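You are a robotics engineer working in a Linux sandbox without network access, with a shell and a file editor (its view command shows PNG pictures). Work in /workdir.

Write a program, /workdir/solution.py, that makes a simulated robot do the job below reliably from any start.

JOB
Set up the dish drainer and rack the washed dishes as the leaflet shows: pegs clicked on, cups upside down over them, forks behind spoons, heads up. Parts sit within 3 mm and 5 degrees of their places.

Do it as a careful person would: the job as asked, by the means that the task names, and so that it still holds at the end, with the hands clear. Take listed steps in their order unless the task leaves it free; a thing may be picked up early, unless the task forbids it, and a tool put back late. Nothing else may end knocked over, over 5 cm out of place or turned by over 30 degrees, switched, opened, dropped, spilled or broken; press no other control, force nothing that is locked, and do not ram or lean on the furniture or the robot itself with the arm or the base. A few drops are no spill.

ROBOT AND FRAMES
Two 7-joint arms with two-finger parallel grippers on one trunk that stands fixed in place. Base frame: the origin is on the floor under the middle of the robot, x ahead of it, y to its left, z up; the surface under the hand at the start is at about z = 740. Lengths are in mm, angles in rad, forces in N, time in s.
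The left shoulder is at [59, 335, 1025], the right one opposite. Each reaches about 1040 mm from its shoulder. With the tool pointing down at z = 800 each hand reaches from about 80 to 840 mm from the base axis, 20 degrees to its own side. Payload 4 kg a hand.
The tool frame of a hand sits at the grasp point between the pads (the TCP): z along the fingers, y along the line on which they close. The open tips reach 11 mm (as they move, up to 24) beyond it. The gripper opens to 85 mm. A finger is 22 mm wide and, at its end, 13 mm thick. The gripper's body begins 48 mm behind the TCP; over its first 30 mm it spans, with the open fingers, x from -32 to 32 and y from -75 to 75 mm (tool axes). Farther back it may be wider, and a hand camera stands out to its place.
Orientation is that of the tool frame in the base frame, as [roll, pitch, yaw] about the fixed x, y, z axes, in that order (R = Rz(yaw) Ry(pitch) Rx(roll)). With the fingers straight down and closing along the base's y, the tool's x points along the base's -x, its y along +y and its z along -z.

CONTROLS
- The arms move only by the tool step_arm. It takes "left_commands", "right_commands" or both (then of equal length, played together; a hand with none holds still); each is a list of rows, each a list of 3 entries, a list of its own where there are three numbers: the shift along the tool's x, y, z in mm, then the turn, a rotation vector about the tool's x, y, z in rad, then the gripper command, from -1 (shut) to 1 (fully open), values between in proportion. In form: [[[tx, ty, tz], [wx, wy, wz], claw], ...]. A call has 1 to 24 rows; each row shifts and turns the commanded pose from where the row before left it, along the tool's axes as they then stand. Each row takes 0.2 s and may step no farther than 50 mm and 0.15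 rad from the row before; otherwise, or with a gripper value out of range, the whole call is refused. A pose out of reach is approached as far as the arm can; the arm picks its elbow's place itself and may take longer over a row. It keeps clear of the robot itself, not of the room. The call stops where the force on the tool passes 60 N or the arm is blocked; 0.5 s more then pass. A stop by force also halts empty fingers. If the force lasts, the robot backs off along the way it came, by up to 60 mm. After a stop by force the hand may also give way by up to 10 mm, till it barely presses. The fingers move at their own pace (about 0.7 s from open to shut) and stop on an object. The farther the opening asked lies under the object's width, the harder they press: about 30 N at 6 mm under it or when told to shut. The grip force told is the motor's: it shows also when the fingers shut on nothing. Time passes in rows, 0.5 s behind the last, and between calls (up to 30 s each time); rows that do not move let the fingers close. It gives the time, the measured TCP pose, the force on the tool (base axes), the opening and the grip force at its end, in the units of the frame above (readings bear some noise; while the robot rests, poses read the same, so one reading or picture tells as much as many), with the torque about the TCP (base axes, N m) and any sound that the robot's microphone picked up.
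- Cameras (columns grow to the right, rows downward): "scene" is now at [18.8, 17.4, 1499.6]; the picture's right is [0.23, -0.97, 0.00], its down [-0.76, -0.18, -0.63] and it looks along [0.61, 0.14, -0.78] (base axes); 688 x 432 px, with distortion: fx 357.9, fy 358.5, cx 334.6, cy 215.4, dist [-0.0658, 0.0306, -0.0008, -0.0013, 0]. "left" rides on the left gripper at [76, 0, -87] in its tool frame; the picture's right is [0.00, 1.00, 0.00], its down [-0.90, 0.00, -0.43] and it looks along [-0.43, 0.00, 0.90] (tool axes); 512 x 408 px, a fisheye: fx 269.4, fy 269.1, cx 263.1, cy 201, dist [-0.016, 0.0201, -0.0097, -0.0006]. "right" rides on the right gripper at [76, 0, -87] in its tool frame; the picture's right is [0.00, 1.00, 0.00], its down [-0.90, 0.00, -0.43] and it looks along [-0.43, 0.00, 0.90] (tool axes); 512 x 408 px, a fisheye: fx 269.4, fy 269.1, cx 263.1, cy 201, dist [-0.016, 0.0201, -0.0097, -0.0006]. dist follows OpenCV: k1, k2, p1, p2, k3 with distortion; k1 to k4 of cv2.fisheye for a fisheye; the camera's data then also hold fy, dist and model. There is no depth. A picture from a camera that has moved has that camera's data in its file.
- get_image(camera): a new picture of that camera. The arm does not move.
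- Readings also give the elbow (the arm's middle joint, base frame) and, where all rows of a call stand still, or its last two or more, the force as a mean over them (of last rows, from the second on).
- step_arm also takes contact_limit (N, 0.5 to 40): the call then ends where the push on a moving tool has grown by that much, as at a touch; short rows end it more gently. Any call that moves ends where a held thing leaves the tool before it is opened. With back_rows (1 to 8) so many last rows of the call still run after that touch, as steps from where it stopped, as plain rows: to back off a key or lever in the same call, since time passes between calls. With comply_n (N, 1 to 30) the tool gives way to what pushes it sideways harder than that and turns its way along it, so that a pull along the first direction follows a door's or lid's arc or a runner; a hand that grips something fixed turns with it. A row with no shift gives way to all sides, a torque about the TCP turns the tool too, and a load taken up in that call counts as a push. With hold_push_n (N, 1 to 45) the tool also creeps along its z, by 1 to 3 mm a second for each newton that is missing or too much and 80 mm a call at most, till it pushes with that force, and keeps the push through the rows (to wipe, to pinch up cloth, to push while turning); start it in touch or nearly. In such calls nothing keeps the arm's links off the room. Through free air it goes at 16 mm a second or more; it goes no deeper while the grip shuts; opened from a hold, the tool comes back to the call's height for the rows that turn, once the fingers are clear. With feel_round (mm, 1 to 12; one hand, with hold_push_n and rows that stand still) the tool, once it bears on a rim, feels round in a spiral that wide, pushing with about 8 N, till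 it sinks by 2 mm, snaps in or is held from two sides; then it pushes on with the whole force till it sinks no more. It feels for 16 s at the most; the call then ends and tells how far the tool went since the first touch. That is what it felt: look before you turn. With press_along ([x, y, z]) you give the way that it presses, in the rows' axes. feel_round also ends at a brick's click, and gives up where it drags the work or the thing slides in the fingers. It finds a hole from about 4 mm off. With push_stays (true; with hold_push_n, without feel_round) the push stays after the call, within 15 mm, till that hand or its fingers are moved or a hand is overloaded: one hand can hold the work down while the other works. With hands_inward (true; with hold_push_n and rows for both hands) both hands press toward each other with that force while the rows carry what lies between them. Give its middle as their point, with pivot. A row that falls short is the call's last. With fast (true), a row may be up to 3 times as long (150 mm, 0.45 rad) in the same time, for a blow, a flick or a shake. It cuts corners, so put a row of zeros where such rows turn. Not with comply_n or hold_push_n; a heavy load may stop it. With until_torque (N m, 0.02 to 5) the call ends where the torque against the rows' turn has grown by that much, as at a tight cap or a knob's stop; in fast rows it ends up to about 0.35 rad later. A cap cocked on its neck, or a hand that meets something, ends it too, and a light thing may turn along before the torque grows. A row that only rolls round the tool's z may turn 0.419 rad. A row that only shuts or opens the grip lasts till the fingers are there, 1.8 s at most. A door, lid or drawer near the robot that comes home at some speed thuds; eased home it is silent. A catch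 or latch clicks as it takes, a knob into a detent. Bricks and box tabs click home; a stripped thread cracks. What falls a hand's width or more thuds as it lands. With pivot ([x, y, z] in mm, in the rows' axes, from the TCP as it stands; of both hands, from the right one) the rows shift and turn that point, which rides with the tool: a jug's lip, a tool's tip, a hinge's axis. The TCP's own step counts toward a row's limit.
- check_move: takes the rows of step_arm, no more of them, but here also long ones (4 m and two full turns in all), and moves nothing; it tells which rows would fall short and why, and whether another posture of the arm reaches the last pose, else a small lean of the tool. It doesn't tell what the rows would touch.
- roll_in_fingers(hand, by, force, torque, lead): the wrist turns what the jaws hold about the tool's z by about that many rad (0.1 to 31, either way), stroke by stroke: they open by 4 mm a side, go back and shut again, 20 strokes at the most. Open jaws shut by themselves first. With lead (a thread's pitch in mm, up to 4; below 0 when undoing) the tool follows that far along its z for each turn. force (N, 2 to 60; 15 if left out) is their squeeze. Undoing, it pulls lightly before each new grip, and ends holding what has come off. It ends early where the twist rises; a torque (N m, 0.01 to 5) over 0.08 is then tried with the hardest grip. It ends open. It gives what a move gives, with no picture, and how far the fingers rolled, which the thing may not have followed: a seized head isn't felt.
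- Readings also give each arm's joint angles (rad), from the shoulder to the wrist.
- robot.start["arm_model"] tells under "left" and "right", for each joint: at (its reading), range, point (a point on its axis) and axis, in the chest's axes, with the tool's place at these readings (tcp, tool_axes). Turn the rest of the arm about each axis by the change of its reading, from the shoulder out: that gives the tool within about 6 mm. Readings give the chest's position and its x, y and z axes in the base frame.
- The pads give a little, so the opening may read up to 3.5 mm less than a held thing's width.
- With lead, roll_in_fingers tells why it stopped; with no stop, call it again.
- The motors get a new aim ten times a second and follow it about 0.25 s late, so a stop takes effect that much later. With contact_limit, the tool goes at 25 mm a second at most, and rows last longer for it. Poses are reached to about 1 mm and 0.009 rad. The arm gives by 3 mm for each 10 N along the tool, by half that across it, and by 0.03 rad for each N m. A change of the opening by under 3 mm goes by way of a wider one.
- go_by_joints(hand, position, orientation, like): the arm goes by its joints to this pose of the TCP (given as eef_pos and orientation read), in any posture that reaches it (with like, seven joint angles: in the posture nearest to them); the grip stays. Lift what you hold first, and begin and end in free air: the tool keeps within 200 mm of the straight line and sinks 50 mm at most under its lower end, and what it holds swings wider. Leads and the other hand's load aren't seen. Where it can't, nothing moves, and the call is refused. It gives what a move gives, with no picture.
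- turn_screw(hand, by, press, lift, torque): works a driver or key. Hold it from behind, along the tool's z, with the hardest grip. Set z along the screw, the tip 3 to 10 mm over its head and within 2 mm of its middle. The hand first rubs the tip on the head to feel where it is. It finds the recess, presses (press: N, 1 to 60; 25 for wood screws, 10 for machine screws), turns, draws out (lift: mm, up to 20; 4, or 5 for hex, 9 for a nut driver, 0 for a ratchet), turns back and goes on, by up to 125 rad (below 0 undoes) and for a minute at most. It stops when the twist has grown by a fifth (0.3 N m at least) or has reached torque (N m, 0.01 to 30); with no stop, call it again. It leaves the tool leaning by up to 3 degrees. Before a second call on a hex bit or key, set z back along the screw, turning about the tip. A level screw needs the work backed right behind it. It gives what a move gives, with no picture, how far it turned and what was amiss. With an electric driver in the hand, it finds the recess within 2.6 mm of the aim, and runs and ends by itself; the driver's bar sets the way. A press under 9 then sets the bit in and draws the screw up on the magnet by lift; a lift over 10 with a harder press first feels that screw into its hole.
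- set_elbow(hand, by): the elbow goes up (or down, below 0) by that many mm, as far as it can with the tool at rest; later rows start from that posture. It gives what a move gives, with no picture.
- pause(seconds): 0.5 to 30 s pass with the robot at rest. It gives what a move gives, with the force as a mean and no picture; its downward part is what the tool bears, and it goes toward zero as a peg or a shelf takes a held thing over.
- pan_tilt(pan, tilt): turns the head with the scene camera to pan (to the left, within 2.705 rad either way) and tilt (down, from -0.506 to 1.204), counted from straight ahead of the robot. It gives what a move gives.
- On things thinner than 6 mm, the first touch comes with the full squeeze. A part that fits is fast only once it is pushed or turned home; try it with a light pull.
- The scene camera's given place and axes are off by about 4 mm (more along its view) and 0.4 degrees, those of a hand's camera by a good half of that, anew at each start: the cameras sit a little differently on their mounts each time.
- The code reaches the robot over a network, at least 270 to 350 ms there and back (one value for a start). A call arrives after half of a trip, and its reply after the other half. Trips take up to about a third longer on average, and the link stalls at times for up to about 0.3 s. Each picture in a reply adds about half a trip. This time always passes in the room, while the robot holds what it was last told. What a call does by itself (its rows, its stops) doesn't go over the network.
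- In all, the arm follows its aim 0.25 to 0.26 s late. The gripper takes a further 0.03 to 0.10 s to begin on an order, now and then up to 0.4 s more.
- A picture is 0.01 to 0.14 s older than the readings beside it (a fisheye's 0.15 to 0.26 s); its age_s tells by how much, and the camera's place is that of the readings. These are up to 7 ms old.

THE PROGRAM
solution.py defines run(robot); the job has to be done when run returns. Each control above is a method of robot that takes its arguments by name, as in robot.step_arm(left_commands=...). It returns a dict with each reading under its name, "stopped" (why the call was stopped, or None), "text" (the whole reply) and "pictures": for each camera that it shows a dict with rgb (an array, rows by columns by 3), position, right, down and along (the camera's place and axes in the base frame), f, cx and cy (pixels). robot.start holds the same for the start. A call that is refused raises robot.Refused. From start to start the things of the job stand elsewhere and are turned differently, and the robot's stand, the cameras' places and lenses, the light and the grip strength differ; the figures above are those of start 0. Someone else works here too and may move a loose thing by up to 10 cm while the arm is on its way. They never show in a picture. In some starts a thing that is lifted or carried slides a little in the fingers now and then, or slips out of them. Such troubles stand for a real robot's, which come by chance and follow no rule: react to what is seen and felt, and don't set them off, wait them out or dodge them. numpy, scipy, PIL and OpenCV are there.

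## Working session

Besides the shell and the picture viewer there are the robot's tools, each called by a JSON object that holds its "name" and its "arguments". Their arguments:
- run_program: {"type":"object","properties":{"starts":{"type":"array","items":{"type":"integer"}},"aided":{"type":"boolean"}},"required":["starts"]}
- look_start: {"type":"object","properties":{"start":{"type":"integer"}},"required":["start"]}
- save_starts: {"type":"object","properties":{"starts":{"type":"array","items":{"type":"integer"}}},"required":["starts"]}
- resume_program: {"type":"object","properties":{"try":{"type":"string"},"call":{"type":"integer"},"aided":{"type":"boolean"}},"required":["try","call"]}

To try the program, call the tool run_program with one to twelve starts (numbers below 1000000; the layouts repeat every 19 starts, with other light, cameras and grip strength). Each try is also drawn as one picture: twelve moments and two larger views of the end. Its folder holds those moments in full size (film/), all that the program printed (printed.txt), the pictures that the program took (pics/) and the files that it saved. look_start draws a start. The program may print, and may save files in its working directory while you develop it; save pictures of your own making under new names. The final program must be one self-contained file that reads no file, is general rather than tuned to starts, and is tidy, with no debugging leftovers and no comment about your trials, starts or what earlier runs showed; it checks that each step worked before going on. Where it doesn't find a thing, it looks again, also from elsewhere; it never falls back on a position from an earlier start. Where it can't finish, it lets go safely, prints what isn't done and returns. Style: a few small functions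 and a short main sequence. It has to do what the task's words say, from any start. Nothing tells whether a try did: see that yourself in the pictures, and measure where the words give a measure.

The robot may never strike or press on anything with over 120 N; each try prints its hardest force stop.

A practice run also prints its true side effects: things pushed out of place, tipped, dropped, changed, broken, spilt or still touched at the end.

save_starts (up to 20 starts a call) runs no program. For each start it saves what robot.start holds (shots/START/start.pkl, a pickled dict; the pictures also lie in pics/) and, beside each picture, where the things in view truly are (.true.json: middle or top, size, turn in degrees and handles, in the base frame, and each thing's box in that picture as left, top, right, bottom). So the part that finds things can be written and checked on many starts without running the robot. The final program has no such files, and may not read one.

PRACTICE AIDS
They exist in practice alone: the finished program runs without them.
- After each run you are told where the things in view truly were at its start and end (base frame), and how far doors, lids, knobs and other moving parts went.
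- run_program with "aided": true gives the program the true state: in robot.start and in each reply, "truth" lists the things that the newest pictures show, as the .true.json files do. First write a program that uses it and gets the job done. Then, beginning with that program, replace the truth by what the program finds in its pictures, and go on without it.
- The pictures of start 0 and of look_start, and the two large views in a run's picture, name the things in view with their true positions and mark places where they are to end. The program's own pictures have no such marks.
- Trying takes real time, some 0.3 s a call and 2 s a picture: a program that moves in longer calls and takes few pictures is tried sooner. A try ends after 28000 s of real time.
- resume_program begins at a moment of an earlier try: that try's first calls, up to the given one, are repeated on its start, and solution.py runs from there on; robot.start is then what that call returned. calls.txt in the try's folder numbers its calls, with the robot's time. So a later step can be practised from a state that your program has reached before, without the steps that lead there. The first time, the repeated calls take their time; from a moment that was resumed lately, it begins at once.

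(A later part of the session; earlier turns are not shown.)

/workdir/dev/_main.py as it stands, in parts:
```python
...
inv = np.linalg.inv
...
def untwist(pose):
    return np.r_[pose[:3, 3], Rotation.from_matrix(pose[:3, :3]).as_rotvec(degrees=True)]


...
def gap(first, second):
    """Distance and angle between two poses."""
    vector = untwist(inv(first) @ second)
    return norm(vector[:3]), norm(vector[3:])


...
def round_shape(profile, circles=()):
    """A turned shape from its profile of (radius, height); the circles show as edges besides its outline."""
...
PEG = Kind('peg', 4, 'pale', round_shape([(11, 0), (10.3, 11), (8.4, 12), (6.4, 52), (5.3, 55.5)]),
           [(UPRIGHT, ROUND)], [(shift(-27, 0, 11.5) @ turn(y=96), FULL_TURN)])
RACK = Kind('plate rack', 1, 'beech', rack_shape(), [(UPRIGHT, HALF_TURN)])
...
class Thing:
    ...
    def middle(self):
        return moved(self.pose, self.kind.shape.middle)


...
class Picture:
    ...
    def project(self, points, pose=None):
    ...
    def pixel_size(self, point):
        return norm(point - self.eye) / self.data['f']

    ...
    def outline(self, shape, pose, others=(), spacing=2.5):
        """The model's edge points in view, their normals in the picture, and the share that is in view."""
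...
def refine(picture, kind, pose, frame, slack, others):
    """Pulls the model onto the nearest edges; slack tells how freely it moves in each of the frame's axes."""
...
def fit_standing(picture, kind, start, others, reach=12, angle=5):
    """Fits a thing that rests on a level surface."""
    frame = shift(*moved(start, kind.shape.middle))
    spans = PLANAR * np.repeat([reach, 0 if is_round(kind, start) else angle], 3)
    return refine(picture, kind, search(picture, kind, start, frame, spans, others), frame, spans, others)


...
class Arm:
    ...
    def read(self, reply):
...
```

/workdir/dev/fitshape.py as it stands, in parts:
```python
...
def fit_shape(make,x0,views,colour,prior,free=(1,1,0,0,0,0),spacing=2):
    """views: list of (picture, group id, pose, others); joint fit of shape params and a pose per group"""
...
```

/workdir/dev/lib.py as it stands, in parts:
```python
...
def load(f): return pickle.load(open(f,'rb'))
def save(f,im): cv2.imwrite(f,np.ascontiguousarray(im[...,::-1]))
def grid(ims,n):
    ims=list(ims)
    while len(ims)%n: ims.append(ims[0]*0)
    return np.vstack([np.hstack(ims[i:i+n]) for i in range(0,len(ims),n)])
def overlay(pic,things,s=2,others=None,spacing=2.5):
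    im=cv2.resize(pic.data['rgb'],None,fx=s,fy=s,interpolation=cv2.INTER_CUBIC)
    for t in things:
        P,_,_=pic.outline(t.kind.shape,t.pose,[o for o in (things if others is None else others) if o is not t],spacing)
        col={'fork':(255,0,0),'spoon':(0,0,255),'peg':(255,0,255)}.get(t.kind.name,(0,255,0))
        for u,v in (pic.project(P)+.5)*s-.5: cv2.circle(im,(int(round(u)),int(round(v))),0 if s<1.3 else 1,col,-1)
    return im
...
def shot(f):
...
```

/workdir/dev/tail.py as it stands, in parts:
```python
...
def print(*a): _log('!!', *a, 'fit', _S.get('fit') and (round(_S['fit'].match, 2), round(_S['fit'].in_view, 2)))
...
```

View /workdir/out/a.png

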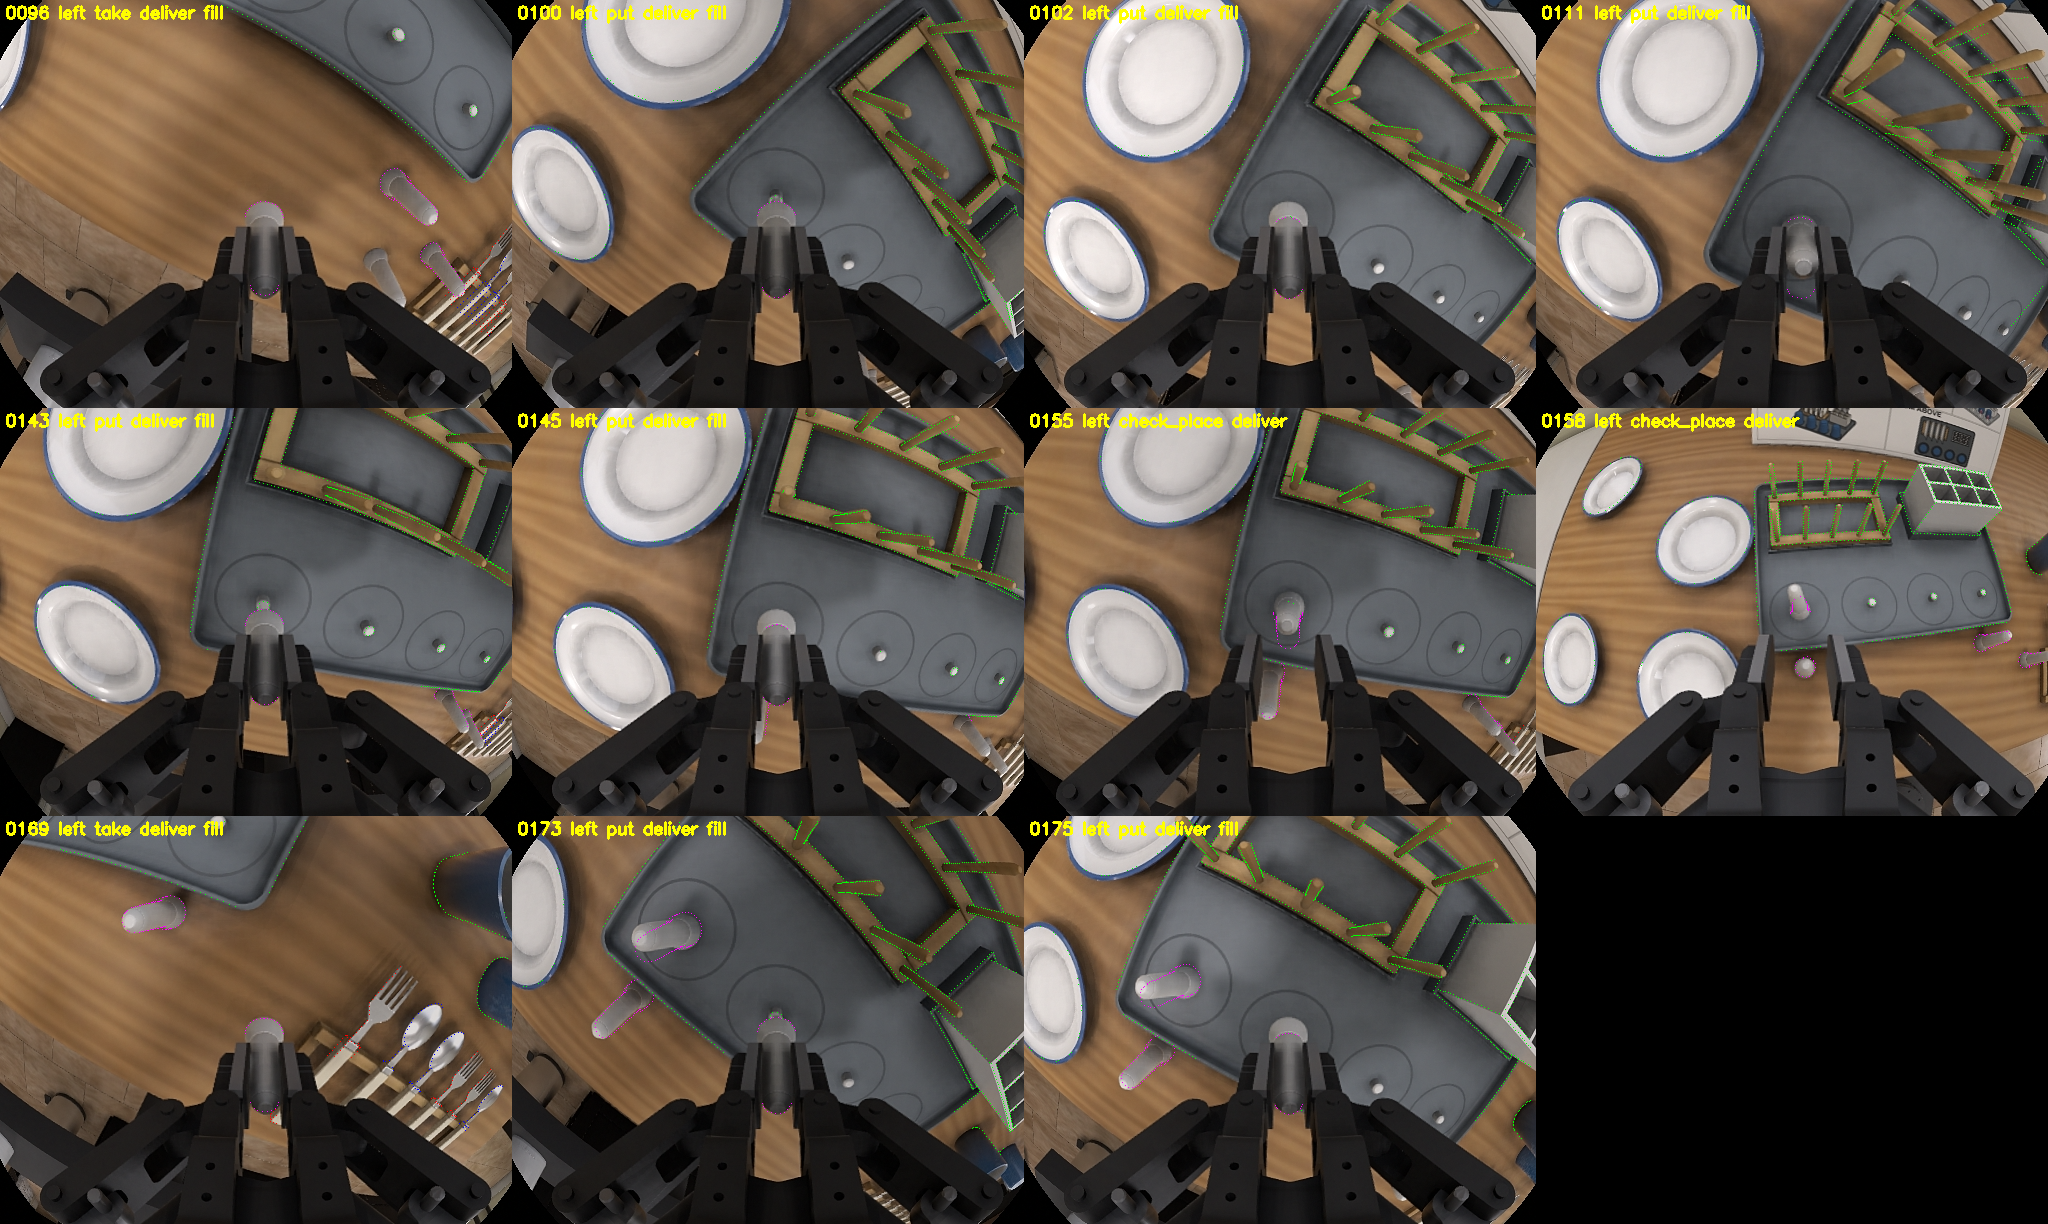

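```bash
cd /workdir; grep -v "review\|checkp\|closed" runs/021_start5/log.txt | grep -v "load \[[-0. ]*\]\|host \[[-0-2. ]*\]" | cut -c1-125 | head -62;  echo; grep -v "checkp" runs/021_start7/log.txt | cut -c1-135 | sed -n '/PLAN/,$p' | head -24; sed -n '/PLAN plate@/,/PLAN fork/p' runs/021_start0/log.txt | grep "load\|PLAN" | cut -c1-100
```

```text
[27 105s] calib 90 0.18 [4.3 0.2 0.6] [(0.3), (0.8)] [ 4.7 -3.3  3.6  0.  -0.3 -0.4] tray [539.4 123.2] -0.43
[40 152s] survey 22 66s
[40 152s] PLAN plate rack@[354. 265. 778.] left grasp 0 cost 1.0  None 1s
[62 215s]   seat True calls 4 to [-0.  -0.6  0.3] 0.2deg F [0.  0.1 0.5]
[65 218s]   place [-0.2 -0.9  0.   0.  -0.   0.1] match 0.95 view 0.89 dr [0.2 0.2 0.3]
[65 218s] PLAN cutlery holder@[ 683. -191.  779.] right grasp 2 cost 0.4  None 2s
[86 269s]   seat True calls 2 to [0.1 0.2 0.4] 0.1deg F [ 0.  -0.8  0.1]
[89 272s]   place [ 0.  0. -0. -0.  0. -0.] match 0.83 view 0.96 dr [0.1 0.2 0.4]
[89 272s] PLAN peg@[385. 101. 768.] left grasp 0 cost 0.7  None 8s
[101 306s]   load [ 0.   0.1 -1.8 -0.   1.3 -0. ] match 0.93 view 0.29 open 14.8
[112 331s]    ~ step_arm {'hold_push_n': 20, 'feel_round': 4, 'press_along': ([0., 0., 1.])} ft hand): it sank and bears agai
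[112 331s]   seat True calls 5 to [0.5 0.1 1.7] 0.4deg F [-0.2  0.3 -0.7]
[115 334s]   place [-0.  0.  0. -0. -0. -0.] match 0.64 view 1.00 dr [0.4 0.1 1.7]
[115 334s] PLAN peg@[323.  82. 768.] left grasp 0 cost 0.8  None 7s
[127 356s]   load [-1.5  0.1 -0.2 -0.   2.  -0. ] match 0.99 view 0.28 open 14.5
[137 380s]    ~ step_arm {'hold_push_n': 20, 'feel_round': 4, 'press_along': ([ 0., -0.,  1.])} ft hand): it sank and bears a
[137 380s]   seat True calls 4 to [0.9 1.  0.8] 1.1deg F [ 0.   0.4 -0.6]
[140 382s]   place [ 0.1  1.  -0.  -0.   0.  -0. ] match 0.53 view 1.00 dr [ 0.6 -0.3  0.8]
[140 382s] PLAN peg@[314. 134. 768.] left grasp 0 cost 1.2  None 3s
[152 403s]   load [ 0.1  0.   0.  -0.   0.1  0. ] match 0.78 view 0.29 open 14.7
[156 410s]   load [-1.8  0.   0.3 -0.   2.3 -0. ] match 0.80 view 0.30 open 14.7
[165 438s]    ~ step_arm {'hold_push_n': 20, 'feel_round': 4, 'press_along': ([ 0.1, -0. ,  1. ])} ft hand): it sank and bear
[165 438s]   seat True calls 5 to [-1.6 -3.5  0.5] 1.9deg F [-0.3  1.3 -0.1]
[173 458s]   place [-0. -0.  0.  0. -0.  0.] match 0.51 view 0.99 dr [-1.5 -2.8  0.4]
[173 458s] PLAN peg@[318. -57. 768.] right grasp 0 cost 1.4  None 6s
[184 492s]   load [-3.4  0.1  2.1 -0.   4.  -0. ] match 0.96 view 0.30 open 15.0
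[193 522s]    ~ step_arm {'hold_push_n': 20, 'feel_round': 4, 'press_along': ([ 0.1, -0. ,  1. ])} ht hand): it sank and bear
[193 522s]   seat True calls 3 to [-2.4  1.3 -2. ] 0.4deg F [-0.3  0.5 -0.9]
[199 534s]   place [-0.  0. -0.  0. -0. -0.] match 0.82 view 0.96 dr [-2.1  1.4 -2. ]
[199 534s] PLAN plate@[390. 430. 751.] left grasp 1 cost 3.1  None 5s
[210 564s]   load [-1.7 -0.   8.8  9.5 -0.  -0. ] match 0.76 view 0.61 open 4.1
[215 578s]   load [ 1.7  0.2 -1.6  0.2  0.   0. ] match 0.93 view 0.61 open 4.1
[221 592s]   seat True calls 2 to [ 0.4 -0.2 -3.9] 0.2deg F [ 0.5 -0.8  0.6]
[224 595s]   place [ 0.4  1.1 -0.  -2.6 -0.  -0. ] match 0.90 view 0.70 dr [ 0.1 -1.3 -4.3]
[224 595s] PLAN plate@[367. 615. 751.] left grasp 1 cost 3.4  None 4s
[236 625s]   load [-0.5  0.2 -9.1 11.8  0.   0. ] match 0.72 view 0.64 open 4.8
[241 640s]   load [ 3.7 -0.2  3.1  0.8 -0.  -0. ] match 0.90 view 0.64 open 4.0
[247 653s]   seat True calls 2 to [ 0.3  0.1 12.3] 0.3deg F [ 0.9 -1.1 -0.8]
[250 656s]   place [-1.   2.2  0.  -1.  -0.  -0. ] match 0.90 view 0.84 dr [ 1.6 -1.9 12.2]
[250 656s] PLAN plate@[568. 591. 751.] left grasp 1 cost 3.6  None 2s
[263 681s]   load [-1.   0.  -9.5 11.4  0.   0. ] match 0.54 view 0.62 open 3.8
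[267 694s]   load [ 0.  -0.1  9.3 -1.2  0.   0. ] match 0.66 view 0.61 open 3.8
[277 714s]   seat True calls 4 to [-1.4  0.   2.1] 0.3deg F [0.  0.  0.3]
[280 717s]   place [-0.3  1.5 -0.  -2.2 -0.  -0. ] match 0.82 view 0.76 dr [-1.1 -1.6  1.6]
[280 717s] PLAN plate@[658. 391. 751.] left grasp 1 cost 3.6  None 1s
[292 743s]   load [-2.   0.1 -6.3 11.2  0.   0. ] match 0.55 view 0.61 open 4.7
[296 757s]   load [ 2.1 -0.   7.9 -0.9  0.  -0. ] match 0.81 view 0.64 open 4.7
[305 776s]   seat True calls 3 to [-0.3 -0.2  1.2] 0.3deg F [-0.3 -0.2 -0.3]
[308 779s]   place [-1.2  2.4 -0.  -1.1 -0.  -0. ] match 0.91 view 0.82 dr [ 0.8 -2.2  1.1]
[308 779s] PLAN fork@[ 397. -123.  758.] right grasp 2 cost 4.3  None 1s
[320 816s]   load [-2.7 -0.   5.7  0.  -1.5  0.1] match 0.69 view 0.71 open 12.0
[322 824s] !! Trying again: the right arm finds no way. fit ((0.69), (0.71))
[322 824s] CLEAR [(None, 11.9, ([ 200. ,  560. , 1079.8])), ('fork', 12.0, ([ 545.2,  174.5, 1000.9]))]
[324 827s] !! Trying again: there is no room to set the fork down. fit ((0.69), (0.71))
[324 827s] CLEAR [(None, 11.9, ([ 200. ,  559.9, 1080.1])), ('fork', 12.0, ([ 545.2,  174.6, 1001. ]))]
[326 830s] !! Trying again: there is no room to set the fork down. fit ((0.69), (0.71))
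[326 830s] CLEAR [(None, 11.9, ([ 200. ,  559.9, 1080.1])), ('fork', 12.0, ([ 545.2,  174.6, 1001. ]))]
[328 834s] !! Trying again: there is no room to set the fork down. fit ((0.69), (0.71))
[328 834s] CLEAR [(None, 11.9, ([ 200. ,  559.9, 1080.1])), ('fork', 12.0, ([ 545.2,  174.6, 1001. ]))]
[330 837s] !! Trying again: there is no room to set the fork down. fit ((0.69), (0.71))
[330 837s] CLEAR [(None, 11.9, ([ 200. ,  559.9, 1080.1])), ('fork', 12.0, ([ 545.2,  174.6, 1001. ]))]
[332 840s] !! Trying again: there is no room to set the fork down. fit ((0.69), (0.71))

[46 174s] PLAN plate rack@[307. 118. 778.] left grasp 0 cost 0.8  None 1s
[51 193s]   review plate:0.4 peg:2.0 peg:2.3
[53 196s]   review plate:0.1 peg:0.1 peg:0.2
[58 206s]   closed 70.0 of 69 slide [ 0.3  0.   0.1 -0.   0.1  0. ] F [-0.6  0.  -0.5]
[60 207s]   load [ 0.1  0.   0.  -0.   0.1  0. ] match 0.70 view 0.78 open 70.0
[61 212s]    ~ step_arm {} stopped in row 3 (left hand): the held thing left the tool []
[61 212s]    STOP left at [340.3 116.3 901. ] rel [ 0.1  0.2  0.7  0.   0.1 -0. ] F [-0.1  0.  -0.2] open 0.1
[61 212s] !! Trying again: the left hand was stopped on its way. fit ((0.7), (0.78))
[61 212s] CLEAR [('plate rack', 0.1, ([340.3, 116.3, 901. ])), (None, 85.1, ([ 200. , -560.1, 1080.3]))]
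[66 225s]   host [ 1.9 30.6  0.   0.   0.   0.1] match 0.89 view 1.00 now [493.6  60.3] -1.48 2s
[66 225s]   review plate:- plate:- plate:- plate:- cup:- cup:- cup:- cutle:- fork:- spoon:- spoon:- spoon:- fork:- fork:- peg:- peg:- p
[68 243s]   host [ 0.9  0.3  0.   0.   0.  -0.1] match 0.88 view 1.00 now [493.6  60.3] -1.48 1s
[68 243s]   review plate:- plate:- plate:- plate:- cup:- cup:- cup:- cutle:- fork:- spoon:- spoon:- spoon:- fork:- fork:- peg:- peg:- p
[70 260s]   host [-1.4  0.2 -0.   0.   0.  -0.1] match 0.88 view 1.00 now [493.6  60.3] -1.48 1s
[70 260s]   review plate:- plate:- plate:- plate:- cup:- cup:- cup:- cutle:- fork:- spoon:- spoon:- spoon:- fork:- fork:- peg:- peg:- p
[72 274s]   host [ 0.3 -0.8  0.   0.   0.  -0.1] match 0.92 view 1.00 now [493.6  60.3] -1.48 1s
[72 274s]   review plate:- plate:- plate:- plate:- cup:- cup:- cup:- cutle:- fork:- spoon:- spoon:- spoon:- fork:- fork:- peg:- peg:- p
[74 286s]   host [-0.1  1.3 -0.   0.   0.  -0. ] match 0.88 view 1.00 now [493.6  60.3] -1.48 1s
[74 286s]   review plate:- plate:- plate:- plate:- cup:- cup:- cup:- cutle:- fork:- spoon:- spoon:- spoon:- fork:- fork:- peg:- peg:- p
[76 303s]   review plate:- plate:- plate:0.1 plate:- cup:- cup:- cup:- cutle:- fork:14.9! spoon:- spoon:- spoon:- fork:- fork:- peg:2.8
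[79 320s]   review cup:0.5 cup:0.5 cup:0.9 cutle:- spoon:14.9! spoon:1.4 spoon:0.5 spoon:0.6 fork:0.1 fork:- peg:- peg:- peg:1.0 peg:- 
[82 330s]   review plate:0.4 plate:- plate:- plate:- cup:- cup:- cup:2.1 cutle:- fork:- spoon:- spoon:- spoon:- fork:- fork:- peg:2.3 p
[85 347s]   review plate:- cup:1.0 cup:- cup:2.3 cutle:- fork:- spoon:- spoon:- spoon:- fork:- fork:1.9 peg:- peg:1.8 peg:2.1 peg:- cup
[88 358s]   review plate:1.0 plate:- plate:- plate:- cup:- cup:- cup:- cutle:- fork:- spoon:- spoon:- spoon:- fork:- fork:- peg:- peg:-
[237 588s] PLAN plate@[722. 446. 751.] left grasp 1 cost 2.8  None 2s
[250 613s]   load [-8.5  0.   2.6 11.   0.   0. ] match 0.50 view 0.59 open 4.3
[254 626s]   load [ 6.1 -0.   5.4 -1.1  0.  -0. ] match 0.73 view 0.61 open 4.3
[256 630s]   load [ 0.  -0.   0.  -0.1  0.  -0. ] match 0.73 view 0.61 open 4.3
[265 647s] PLAN plate@[542. 449. 751.] left grasp 0 cost 3.2  None 4s
[276 667s]   load [ -2.   -0.2  -4.  -11.4   0.   -0. ] match 0.56 view 0.66 open 4.5
[281 684s]   load [ 5.   0.   4.4  0.4 -0.   0. ] match 0.88 view 0.65 open 4.5
[292 703s] PLAN plate@[561. 647. 751.] left grasp 0 cost 3.3  None 1s
[305 732s]   load [-1.9 -0.1 -6.3 -9.6  0.  -0. ] match 0.54 view 0.65 open 4.5
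[313 757s] PLAN plate@[851. 644. 751.] left grasp 0 cost 3.4  None 2s
[326 780s]   load [ -1.5  -0.   -0.2 -10.4   0.   -0. ] match 0.64 view 0.65 open 4.7
[330 796s]   load [ 3.7  0.1 -3.2 -1.   0.  -0. ] match 0.89 view 0.66 open 4.7
[339 813s] PLAN plate@[565. 604. 751.] left grasp 0 cost 3.3  None 2s
[352 844s]   load [ 3.9 -0.1 -1.6 -4.   0.  -0. ] match 0.54 view 0.70 open 4.2
[356 860s]   load [-1.6 -0.   0.5 -6.6  0.  -0. ] match 0.75 view 0.66 open 4.2
[358 864s]   load [ 0.  -0.  -0.   0.1  0.  -0. ] match 0.88 view 0.66 open 4.2
[368 884s] PLAN fork@[ 548. -183.  758.] right grasp 2 cost 4.0  None 1s
```

View /workdir/runs/021_start7/film.png

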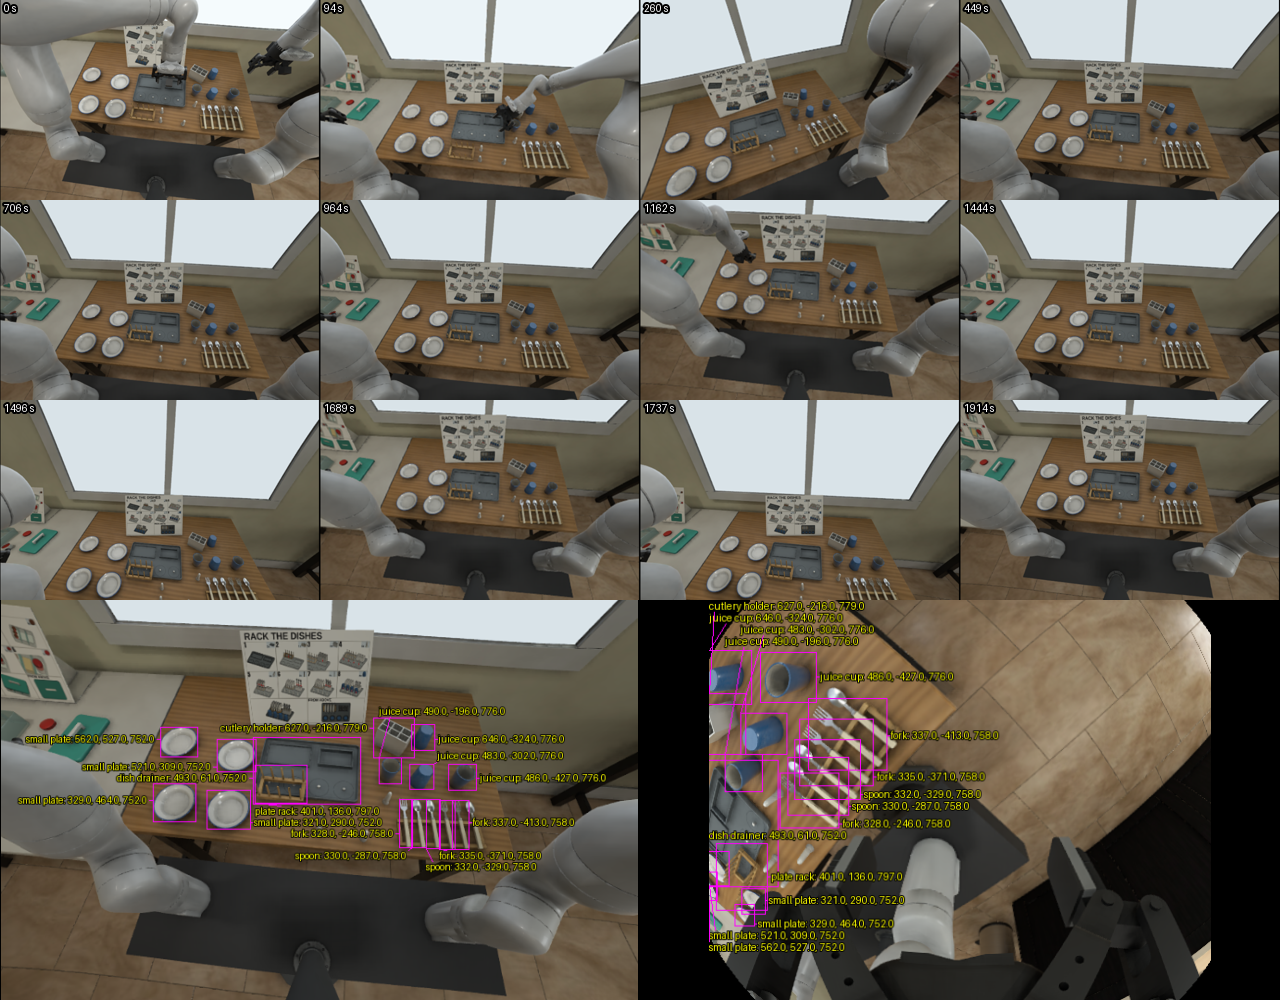

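```bash
cd /workdir; cat > /tmp/v.py <<'E'
import sys; sys.path.insert(0,'dev')
from lib import *
ims=[]
for f,(u,v) in (('021_start7/p0066',(330,230)),('021_start3/p0254',(330,230)),('021_start0/p0311',(230,170))):
    p=shot(f'runs/{f}.pkl'); im=overlay(p,[t for t in p.things if t.kind in (PEG,RACK)],3)
    ims.append(im[3*(v-85):3*(v+85),3*(u-120):3*(u+120)])
    print(f,[(t.kind.name,t.middle.round(),t.pose[2,2].round(1)) for t in p.things if t.kind in (PEG,RACK)])
p=shot('runs/021_start0/p0175.pkl'); ims.append(cv2.resize(overlay(p,[t for t in p.things if t.kind is PEG],4)[400:910,300:1020],(720,510)))
save('out/a.png',grid(ims,2))
E
python /tmp/v.py; grep checkpoint runs/021_start0/log.txt | tr '\n' ' '; sed -n 58,67p runs/021_start7/calls.txt
```

```text
021_start7/p0066 [('peg', array([ 270., -121.,  768.]), np.float64(1.0)), ('peg', array([335.,   5., 768.]), np.float64(1.0)), ('peg', array([ 399., -192.,  768.]), np.float64(1.0)), ('peg', array([275.,   8., 768.]), np.float64(1.0))]
021_start3/p0254 [('peg', array([526., 102., 776.]), np.float64(1.0)), ('peg', array([525., 181., 776.]), np.float64(1.0)), ('peg', array([526., 262., 776.]), np.float64(1.0)), ('plate rack', array([639., 216., 786.]), np.float64(1.0)), ('peg', array([1234.,  519.,  768.]), np.float64(1.0))]
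021_start0/p0311 [('peg', array([644., 166., 776.]), np.float64(1.0)), ('peg', array([633., 327., 776.]), np.float64(1.0)), ('peg', array([638., 247., 776.]), np.float64(1.0)), ('peg', array([649.,  87., 776.]), np.float64(1.0)), ('plate rack', array([749., 289., 786.]), np.float64(1.0))]
[35 138s] checkpoint real 164s [61 196s] checkpoint real 218s [85 238s] checkpoint real 262s [158 408s] checkpoint real 455s [184 471s] checkpoint real 527s [209 530s] checkpoint real 594s [237 588s] checkpoint real 666s [265 647s] checkpoint real 729s [292 703s] checkpoint real 794s [339 813s] checkpoint real 897s [368 884s] checkpoint real 968s 58 205.6 s step_arm
59 207.1 s step_arm
60 207.5 s get_image
61 211.6 s step_arm
62 213.1 s step_arm
63 214.6 s step_arm
64 223.3 s go_by_joints
65 224.9 s pan_tilt
66 225.4 s get_image
67 242.9 s pan_tilt
```

View /workdir/out/a.png

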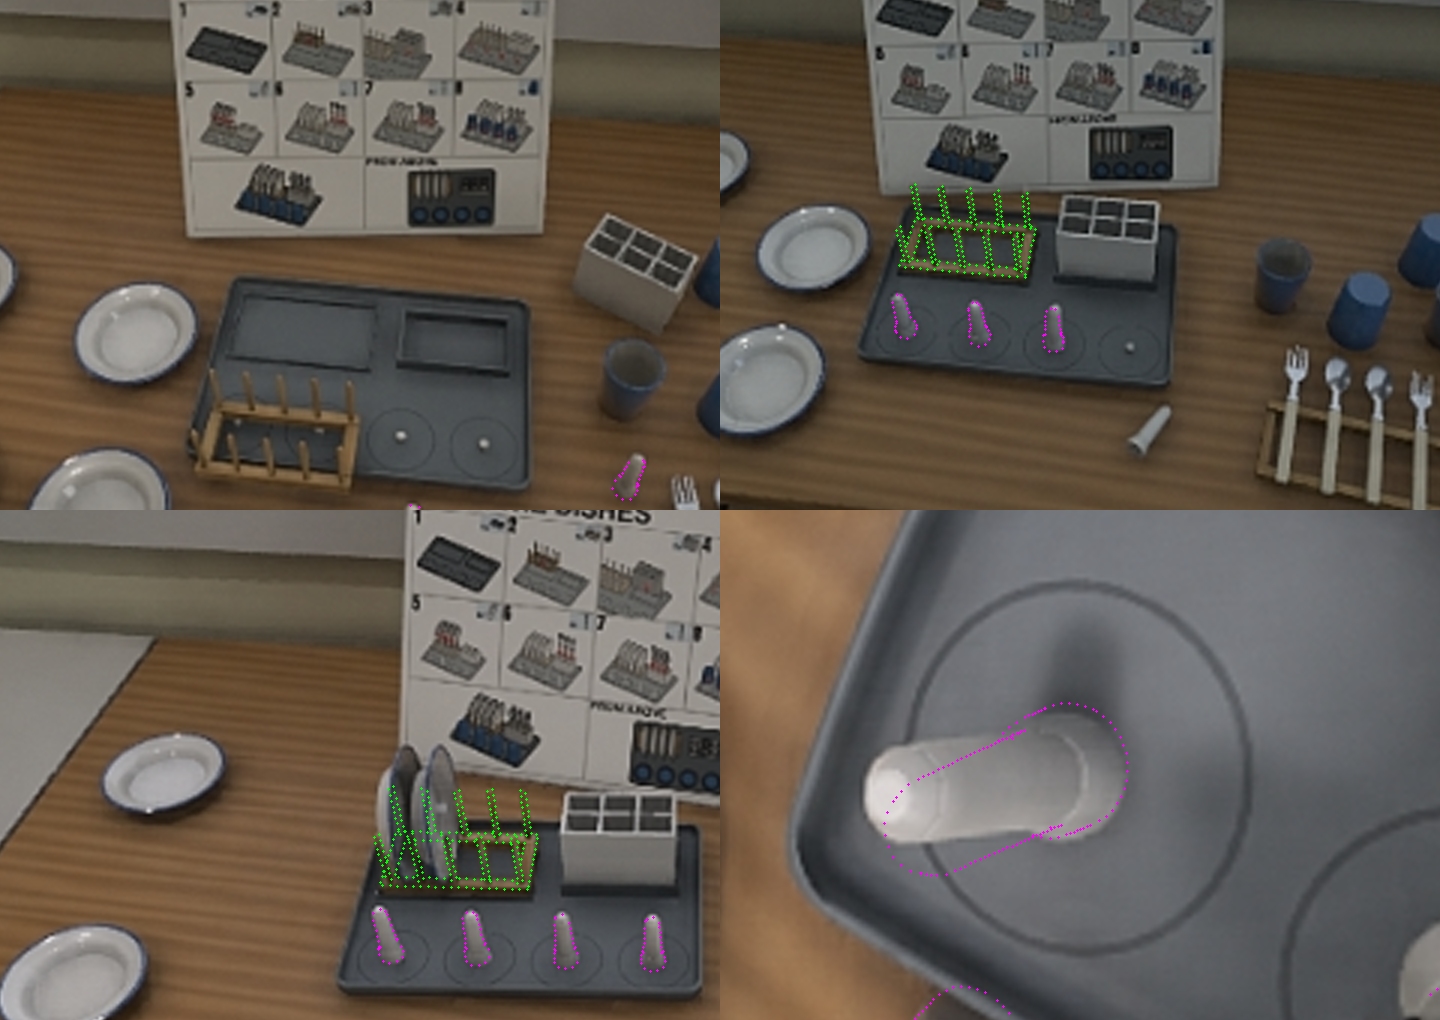

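```bash
cd /workdir; cat > /tmp/v.py <<'E'
import sys; sys.path.insert(0,'dev')
from lib import *
ims=[]
for f in ('021_start0/p0096','021_start0/p0138','021_start3/p0176','021_start3/p0243','021_start5/p0101','021_start5/p0184','021_start0/p0100','021_start3/p0180'):
    p=shot(f'runs/{f}.pkl')
    if f[-4:] in('0100','0180'): p.load.pose=p.rec['tool']@H[f[:10]]
    else: H=globals().setdefault('H',{}); H.setdefault(f[:10],p.held)
    im=overlay(p,[p.load],6,spacing=3)
    ims.append(im[6*190:6*310,6*232:6*296])
    print(f,untwist(p.held).round(1))
save('out/a.png',grid(ims,4))
E
python /tmp/v.py
```

```text
021_start0/p0096 [   0.1   -0.    46.7 -180.    -0.    -0.2]
021_start0/p0138 [  -0.3   -0.    47.7 -180.     0.     0. ]
021_start3/p0176 [   0.3   -0.    46.3 -180.    -0.    -0.3]
021_start3/p0243 [  -0.4   -0.    47.1 -180.    -0.    -0.2]
021_start5/p0101 [  -0.4   -0.    46.9 -180.     0.     0. ]
021_start5/p0184 [  -0.1   -0.    46.8 -180.     0.     0. ]
021_start0/p0100 [ -0.1   0.1  47.6 179.9  -0.   -4. ]
021_start3/p0180 [  0.2  -0.   48.5 179.9   0.   -6. ]
```

View /workdir/out/a.png

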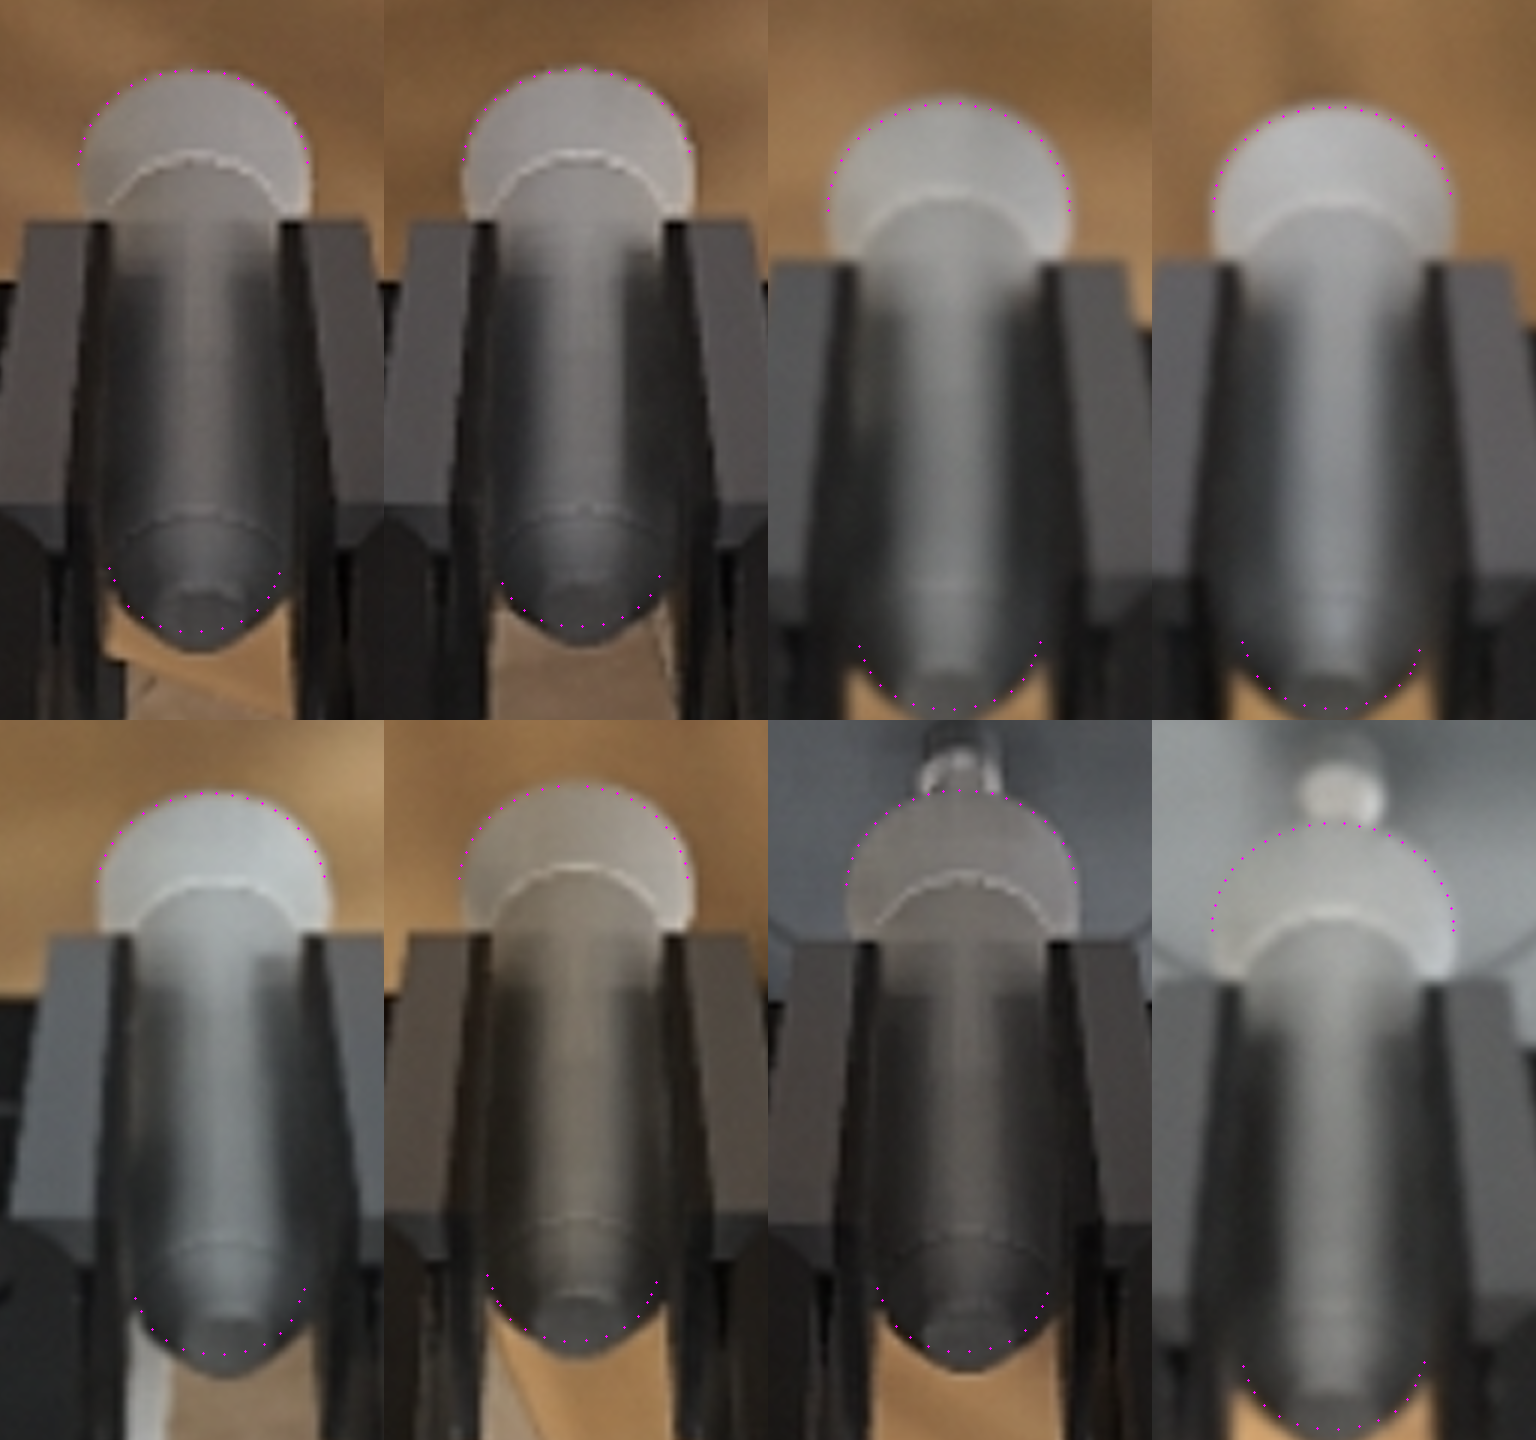

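```bash
cd /workdir; cat dev/fitshape.py; cat > /tmp/v.py <<'E'
import sys; sys.path.insert(0,'dev')
from lib import *
ims=[]
for f in ('021_start0/p0091','021_start0/p0163','021_start0/p0199','021_start0/p0227','021_start5/p0156','021_start5/p0140','021_start0/p0209','021_start0/p0256'):
    p=shot(f'runs/{f}.pkl')
    for t in p.things:
        if t.kind is PEG and t is not p.load and p.pixel_size(t.middle)<.75 and p.outline(PEG.shape,t.pose,[])[2]>.9:
            im=overlay(p,[t],5,spacing=3); u,v=p.project(t.middle).astype(int)
            im=np.pad(im,((200,200),(200,200),(0,0))); ims.append(im[5*v:5*v+400,5*u:5*u+400])
save('out/a.png',grid(ims[:8],4))
E
python /tmp/v.py
```

```text
from lib import *
def fit_shape(make,x0,views,colour,prior,free=(1,1,0,0,0,0),spacing=2):
    """views: list of (picture, group id, pose, others); joint fit of shape params and a pose per group"""
    x=np.array(x0,float); ids=sorted({v[1] for v in views}); d={i:np.zeros(6) for i in ids}; free=np.array(free,bool)
    def edge_pts(sh,p,pose): return p.project(moved(pose,sh.edges(moved(inv(pose),p.eye),.4)[0]))
    from scipy.spatial import cKDTree
    for reach in (4,3,2,2,1.5,1.5):
        sh=make(x); obs=[]
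        for p,i,pose,oth in views:
            P,N,_=p.outline(sh,pose@twist(d[i]),oth,spacing); uv=p.project(P); o,w=p.nearest_edges(uv,N,colour,reach); obs.append((uv+o[:,None]*N,N,w))
        def res(v):
            sh=make(v[:len(x)]); out=[(v[:len(x)]-x0)/prior]
            for (p,i,pose,oth),(uv,N,w) in zip(views,obs):
                t=np.zeros(6); t[free]=v[len(x):].reshape(len(ids),-1)[ids.index(i)]
                E=edge_pts(sh,p,pose@twist(t)); k=cKDTree(E).query(uv)[1]; out.append(((E[k]-uv)*N).sum(1).clip(-3,3)*w)
            return np.concatenate(out)
        v=np.r_[x,np.concatenate([d[i][free] for i in ids])]
        for _ in range(2):
            r=res(v); J=np.transpose([(res(v+.15*e)-r)/.15 for e in np.eye(len(v))]); W=1/(1+(r/.5)**2)
            v=v-np.linalg.solve((J.T*W)@J+.05*np.eye(len(v)),(J.T*W)@r)
        x=v[:len(x)]
        for k,i in enumerate(ids): d[i][free]=v[len(x):].reshape(len(ids),-1)[k]
    print(x,'median',np.median(np.abs(r)).round(2),{i:d[i][free].round(1) for i in ids})
    return x,d
def calibrated(f,st):
    p=shot(f); cam,bias=st['arms'][p.rec['side']=='right'][:2]
    old=p.rec['state']['arms'][p.rec['side']=='right'][1]
    p.pose=shift(*(bias-old))@p.rec['tool']@cam; return p
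```

View /workdir/out/a.png

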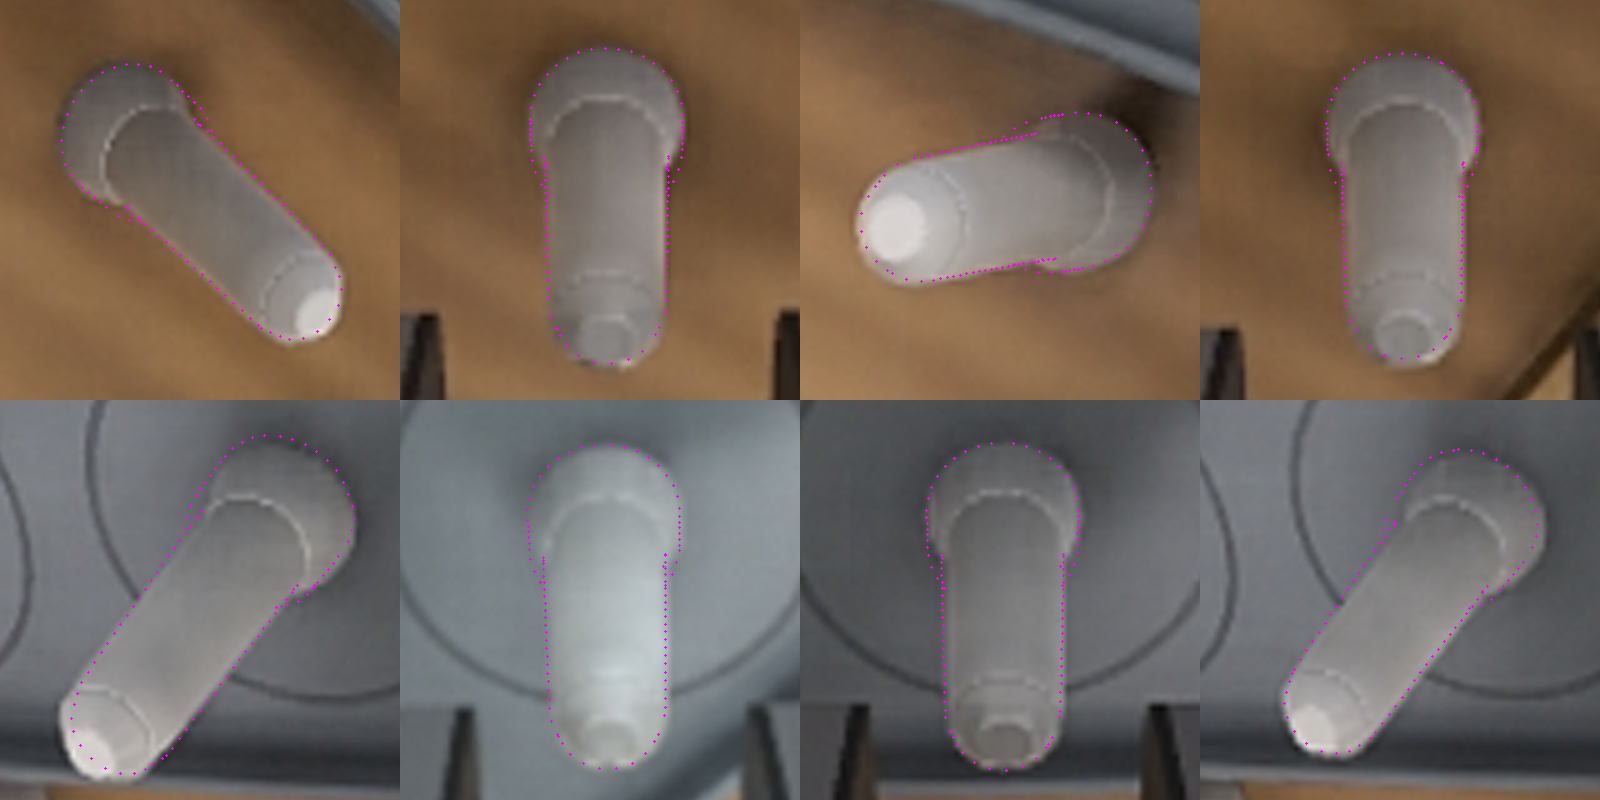

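```bash
cd /workdir; cat > /tmp/v.py <<'E'
import sys; sys.path.insert(0,'dev')
from fitshape import *
views=[]
for r,ns in (('021_start0',(89,91,131,133,161,163,189,191)),('021_start5',None)):
    fs=[f for f in sorted(glob.glob(f'runs/{r}/p0*.pkl'))]
    ref=[]
    for f in fs:
        d=load(f)
        if 'inspect' not in d['where'] or not 85<int(f[-8:-4])<192: continue
        p=shot(f)
        for t in p.things:
            if t.kind is PEG and not t.placed and p.pixel_size(t.middle)<.8 and p.outline(PEG.shape,t.pose,[])[2]>.9:
                k=next((i for i,q in enumerate(ref) if gap(q,t.pose)[0]<6),None)
                if k is None: ref.append(fit_standing(p,PEG,t.pose,[]).pose); k=len(ref)-1
                views.append((p,(r,k),ref[k],[o for o in p.things if o is not t]))
print(len(views))
mk=lambda x:round_shape([(x[0],0),(x[1],x[2]),(x[3],x[2]+.3),(x[4],x[5]),(x[6],x[7])])
x,d=fit_shape(mk,np.array([11,9,11,8,6.5,51,3.3,57]),views[:18],'pale',np.array([2,2,3,2,2,4,2,4]))
sh=mk(x); PEG.shape=sh; ims=[]
for f in ('021_start0/p0096','021_start0/p0138','021_start3/p0176','021_start3/p0243','021_start5/p0101','021_start5/p0184'):
    p=shot(f'runs/{f}.pkl'); tool=p.rec['tool']
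    a=refine(p,PEG,p.load.pose,tool,np.array([9,.5,9,.5,12,.5])/40,[]); b=refine(p,PEG,p.load.pose,tool,np.array([9,.5,9,.5,12,.5])/3,[])
    print(round(a.match,2),round(b.match,2),untwist(inv(tool)@b.pose@inv(p.load.pose)@tool).round(1))
E
python /tmp/v.py
```

```text
27
[10.96  9.54 10.84  8.36  6.38 50.77  6.22 55.26] median 0.22 {('021_start0', 0): array([-0.3,  1.3]), ('021_start0', 1): array([0.1, 0.2]), ('021_start0', 2): array([ 0. , -0.1]), ('021_start0', 3): array([0.2, 0.1]), ('021_start5', 0): array([ 0.4, -0.4])}
0.87 0.89 [-0.2  0.  -0.2 -0.   0.4  0. ]
0.9 0.93 [-0.   0.1 -0.2 -0.   0.3 -0. ]
0.91 0.91 [ 0.2  0.  -0.  -0.   0.6  0. ]
0.88 0.86 [ 0.2  0.  -0.1 -0.   0.3  0. ]
0.81 0.9 [-0.1  0.1 -0.6 -0.   0.7 -0. ]
0.86 0.89 [ 0.   0.1 -0.3 -0.1  0.7  0. ]
```

```bash
cd /workdir; python - <<'E'
s=open('/tmp/v.py').read()
s=s.replace("(x[6],x[7])])","(x[6],x[7])],[(x[6],x[7])])").replace("[11,9,11,8,6.5,51,3.3,57]","[11,9.3,11,8.3,6.4,52,3,59.5]")
s=s.replace("print(len(views))","""views=views[:16]
for f in ('021_start0/p0096','021_start0/p0138','021_start5/p0101','021_start5/p0184'):
    p=shot(f'runs/{f}.pkl'); views.append((p,(f,0),p.load.pose,[]))""").replace("views[:18]","views")
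open('/tmp/v.py','w').write(s)
E
python /tmp/v.py
```

```text
[10.94  9.7  10.69  8.3   6.31 54.36  3.13 60.11] median 0.24 {('021_start0', 0): array([-0.3,  1.3]), ('021_start0', 1): array([0.2, 0.2]), ('021_start0', 2): array([-0.1, -0.1]), ('021_start0', 3): array([0.2, 0.1]), ('021_start0/p0096', 0): array([ 0.1, -0.2]), ('021_start0/p0138', 0): array([ 0.3, -0.2]), ('021_start5/p0101', 0): array([ 0.1, -0.3]), ('021_start5/p0184', 0): array([ 0.5, -0.4])}
0.94 0.93 [ 0.1  0.   0.1 -0.  -0.1  0. ]
0.91 0.9 [ 0.3  0.1  0.  -0.  -0.2 -0. ]
0.84 0.87 [ 0.5  0.  -0.1 -0.   0.2  0. ]
0.84 0.87 [ 0.3 -0.   0.2 -0.  -0.1 -0. ]
0.87 0.91 [ 0.2  0.1 -0.2 -0.   0.2 -0. ]
0.85 0.89 [ 0.4  0.1  0.1 -0.   0.   0. ]
```

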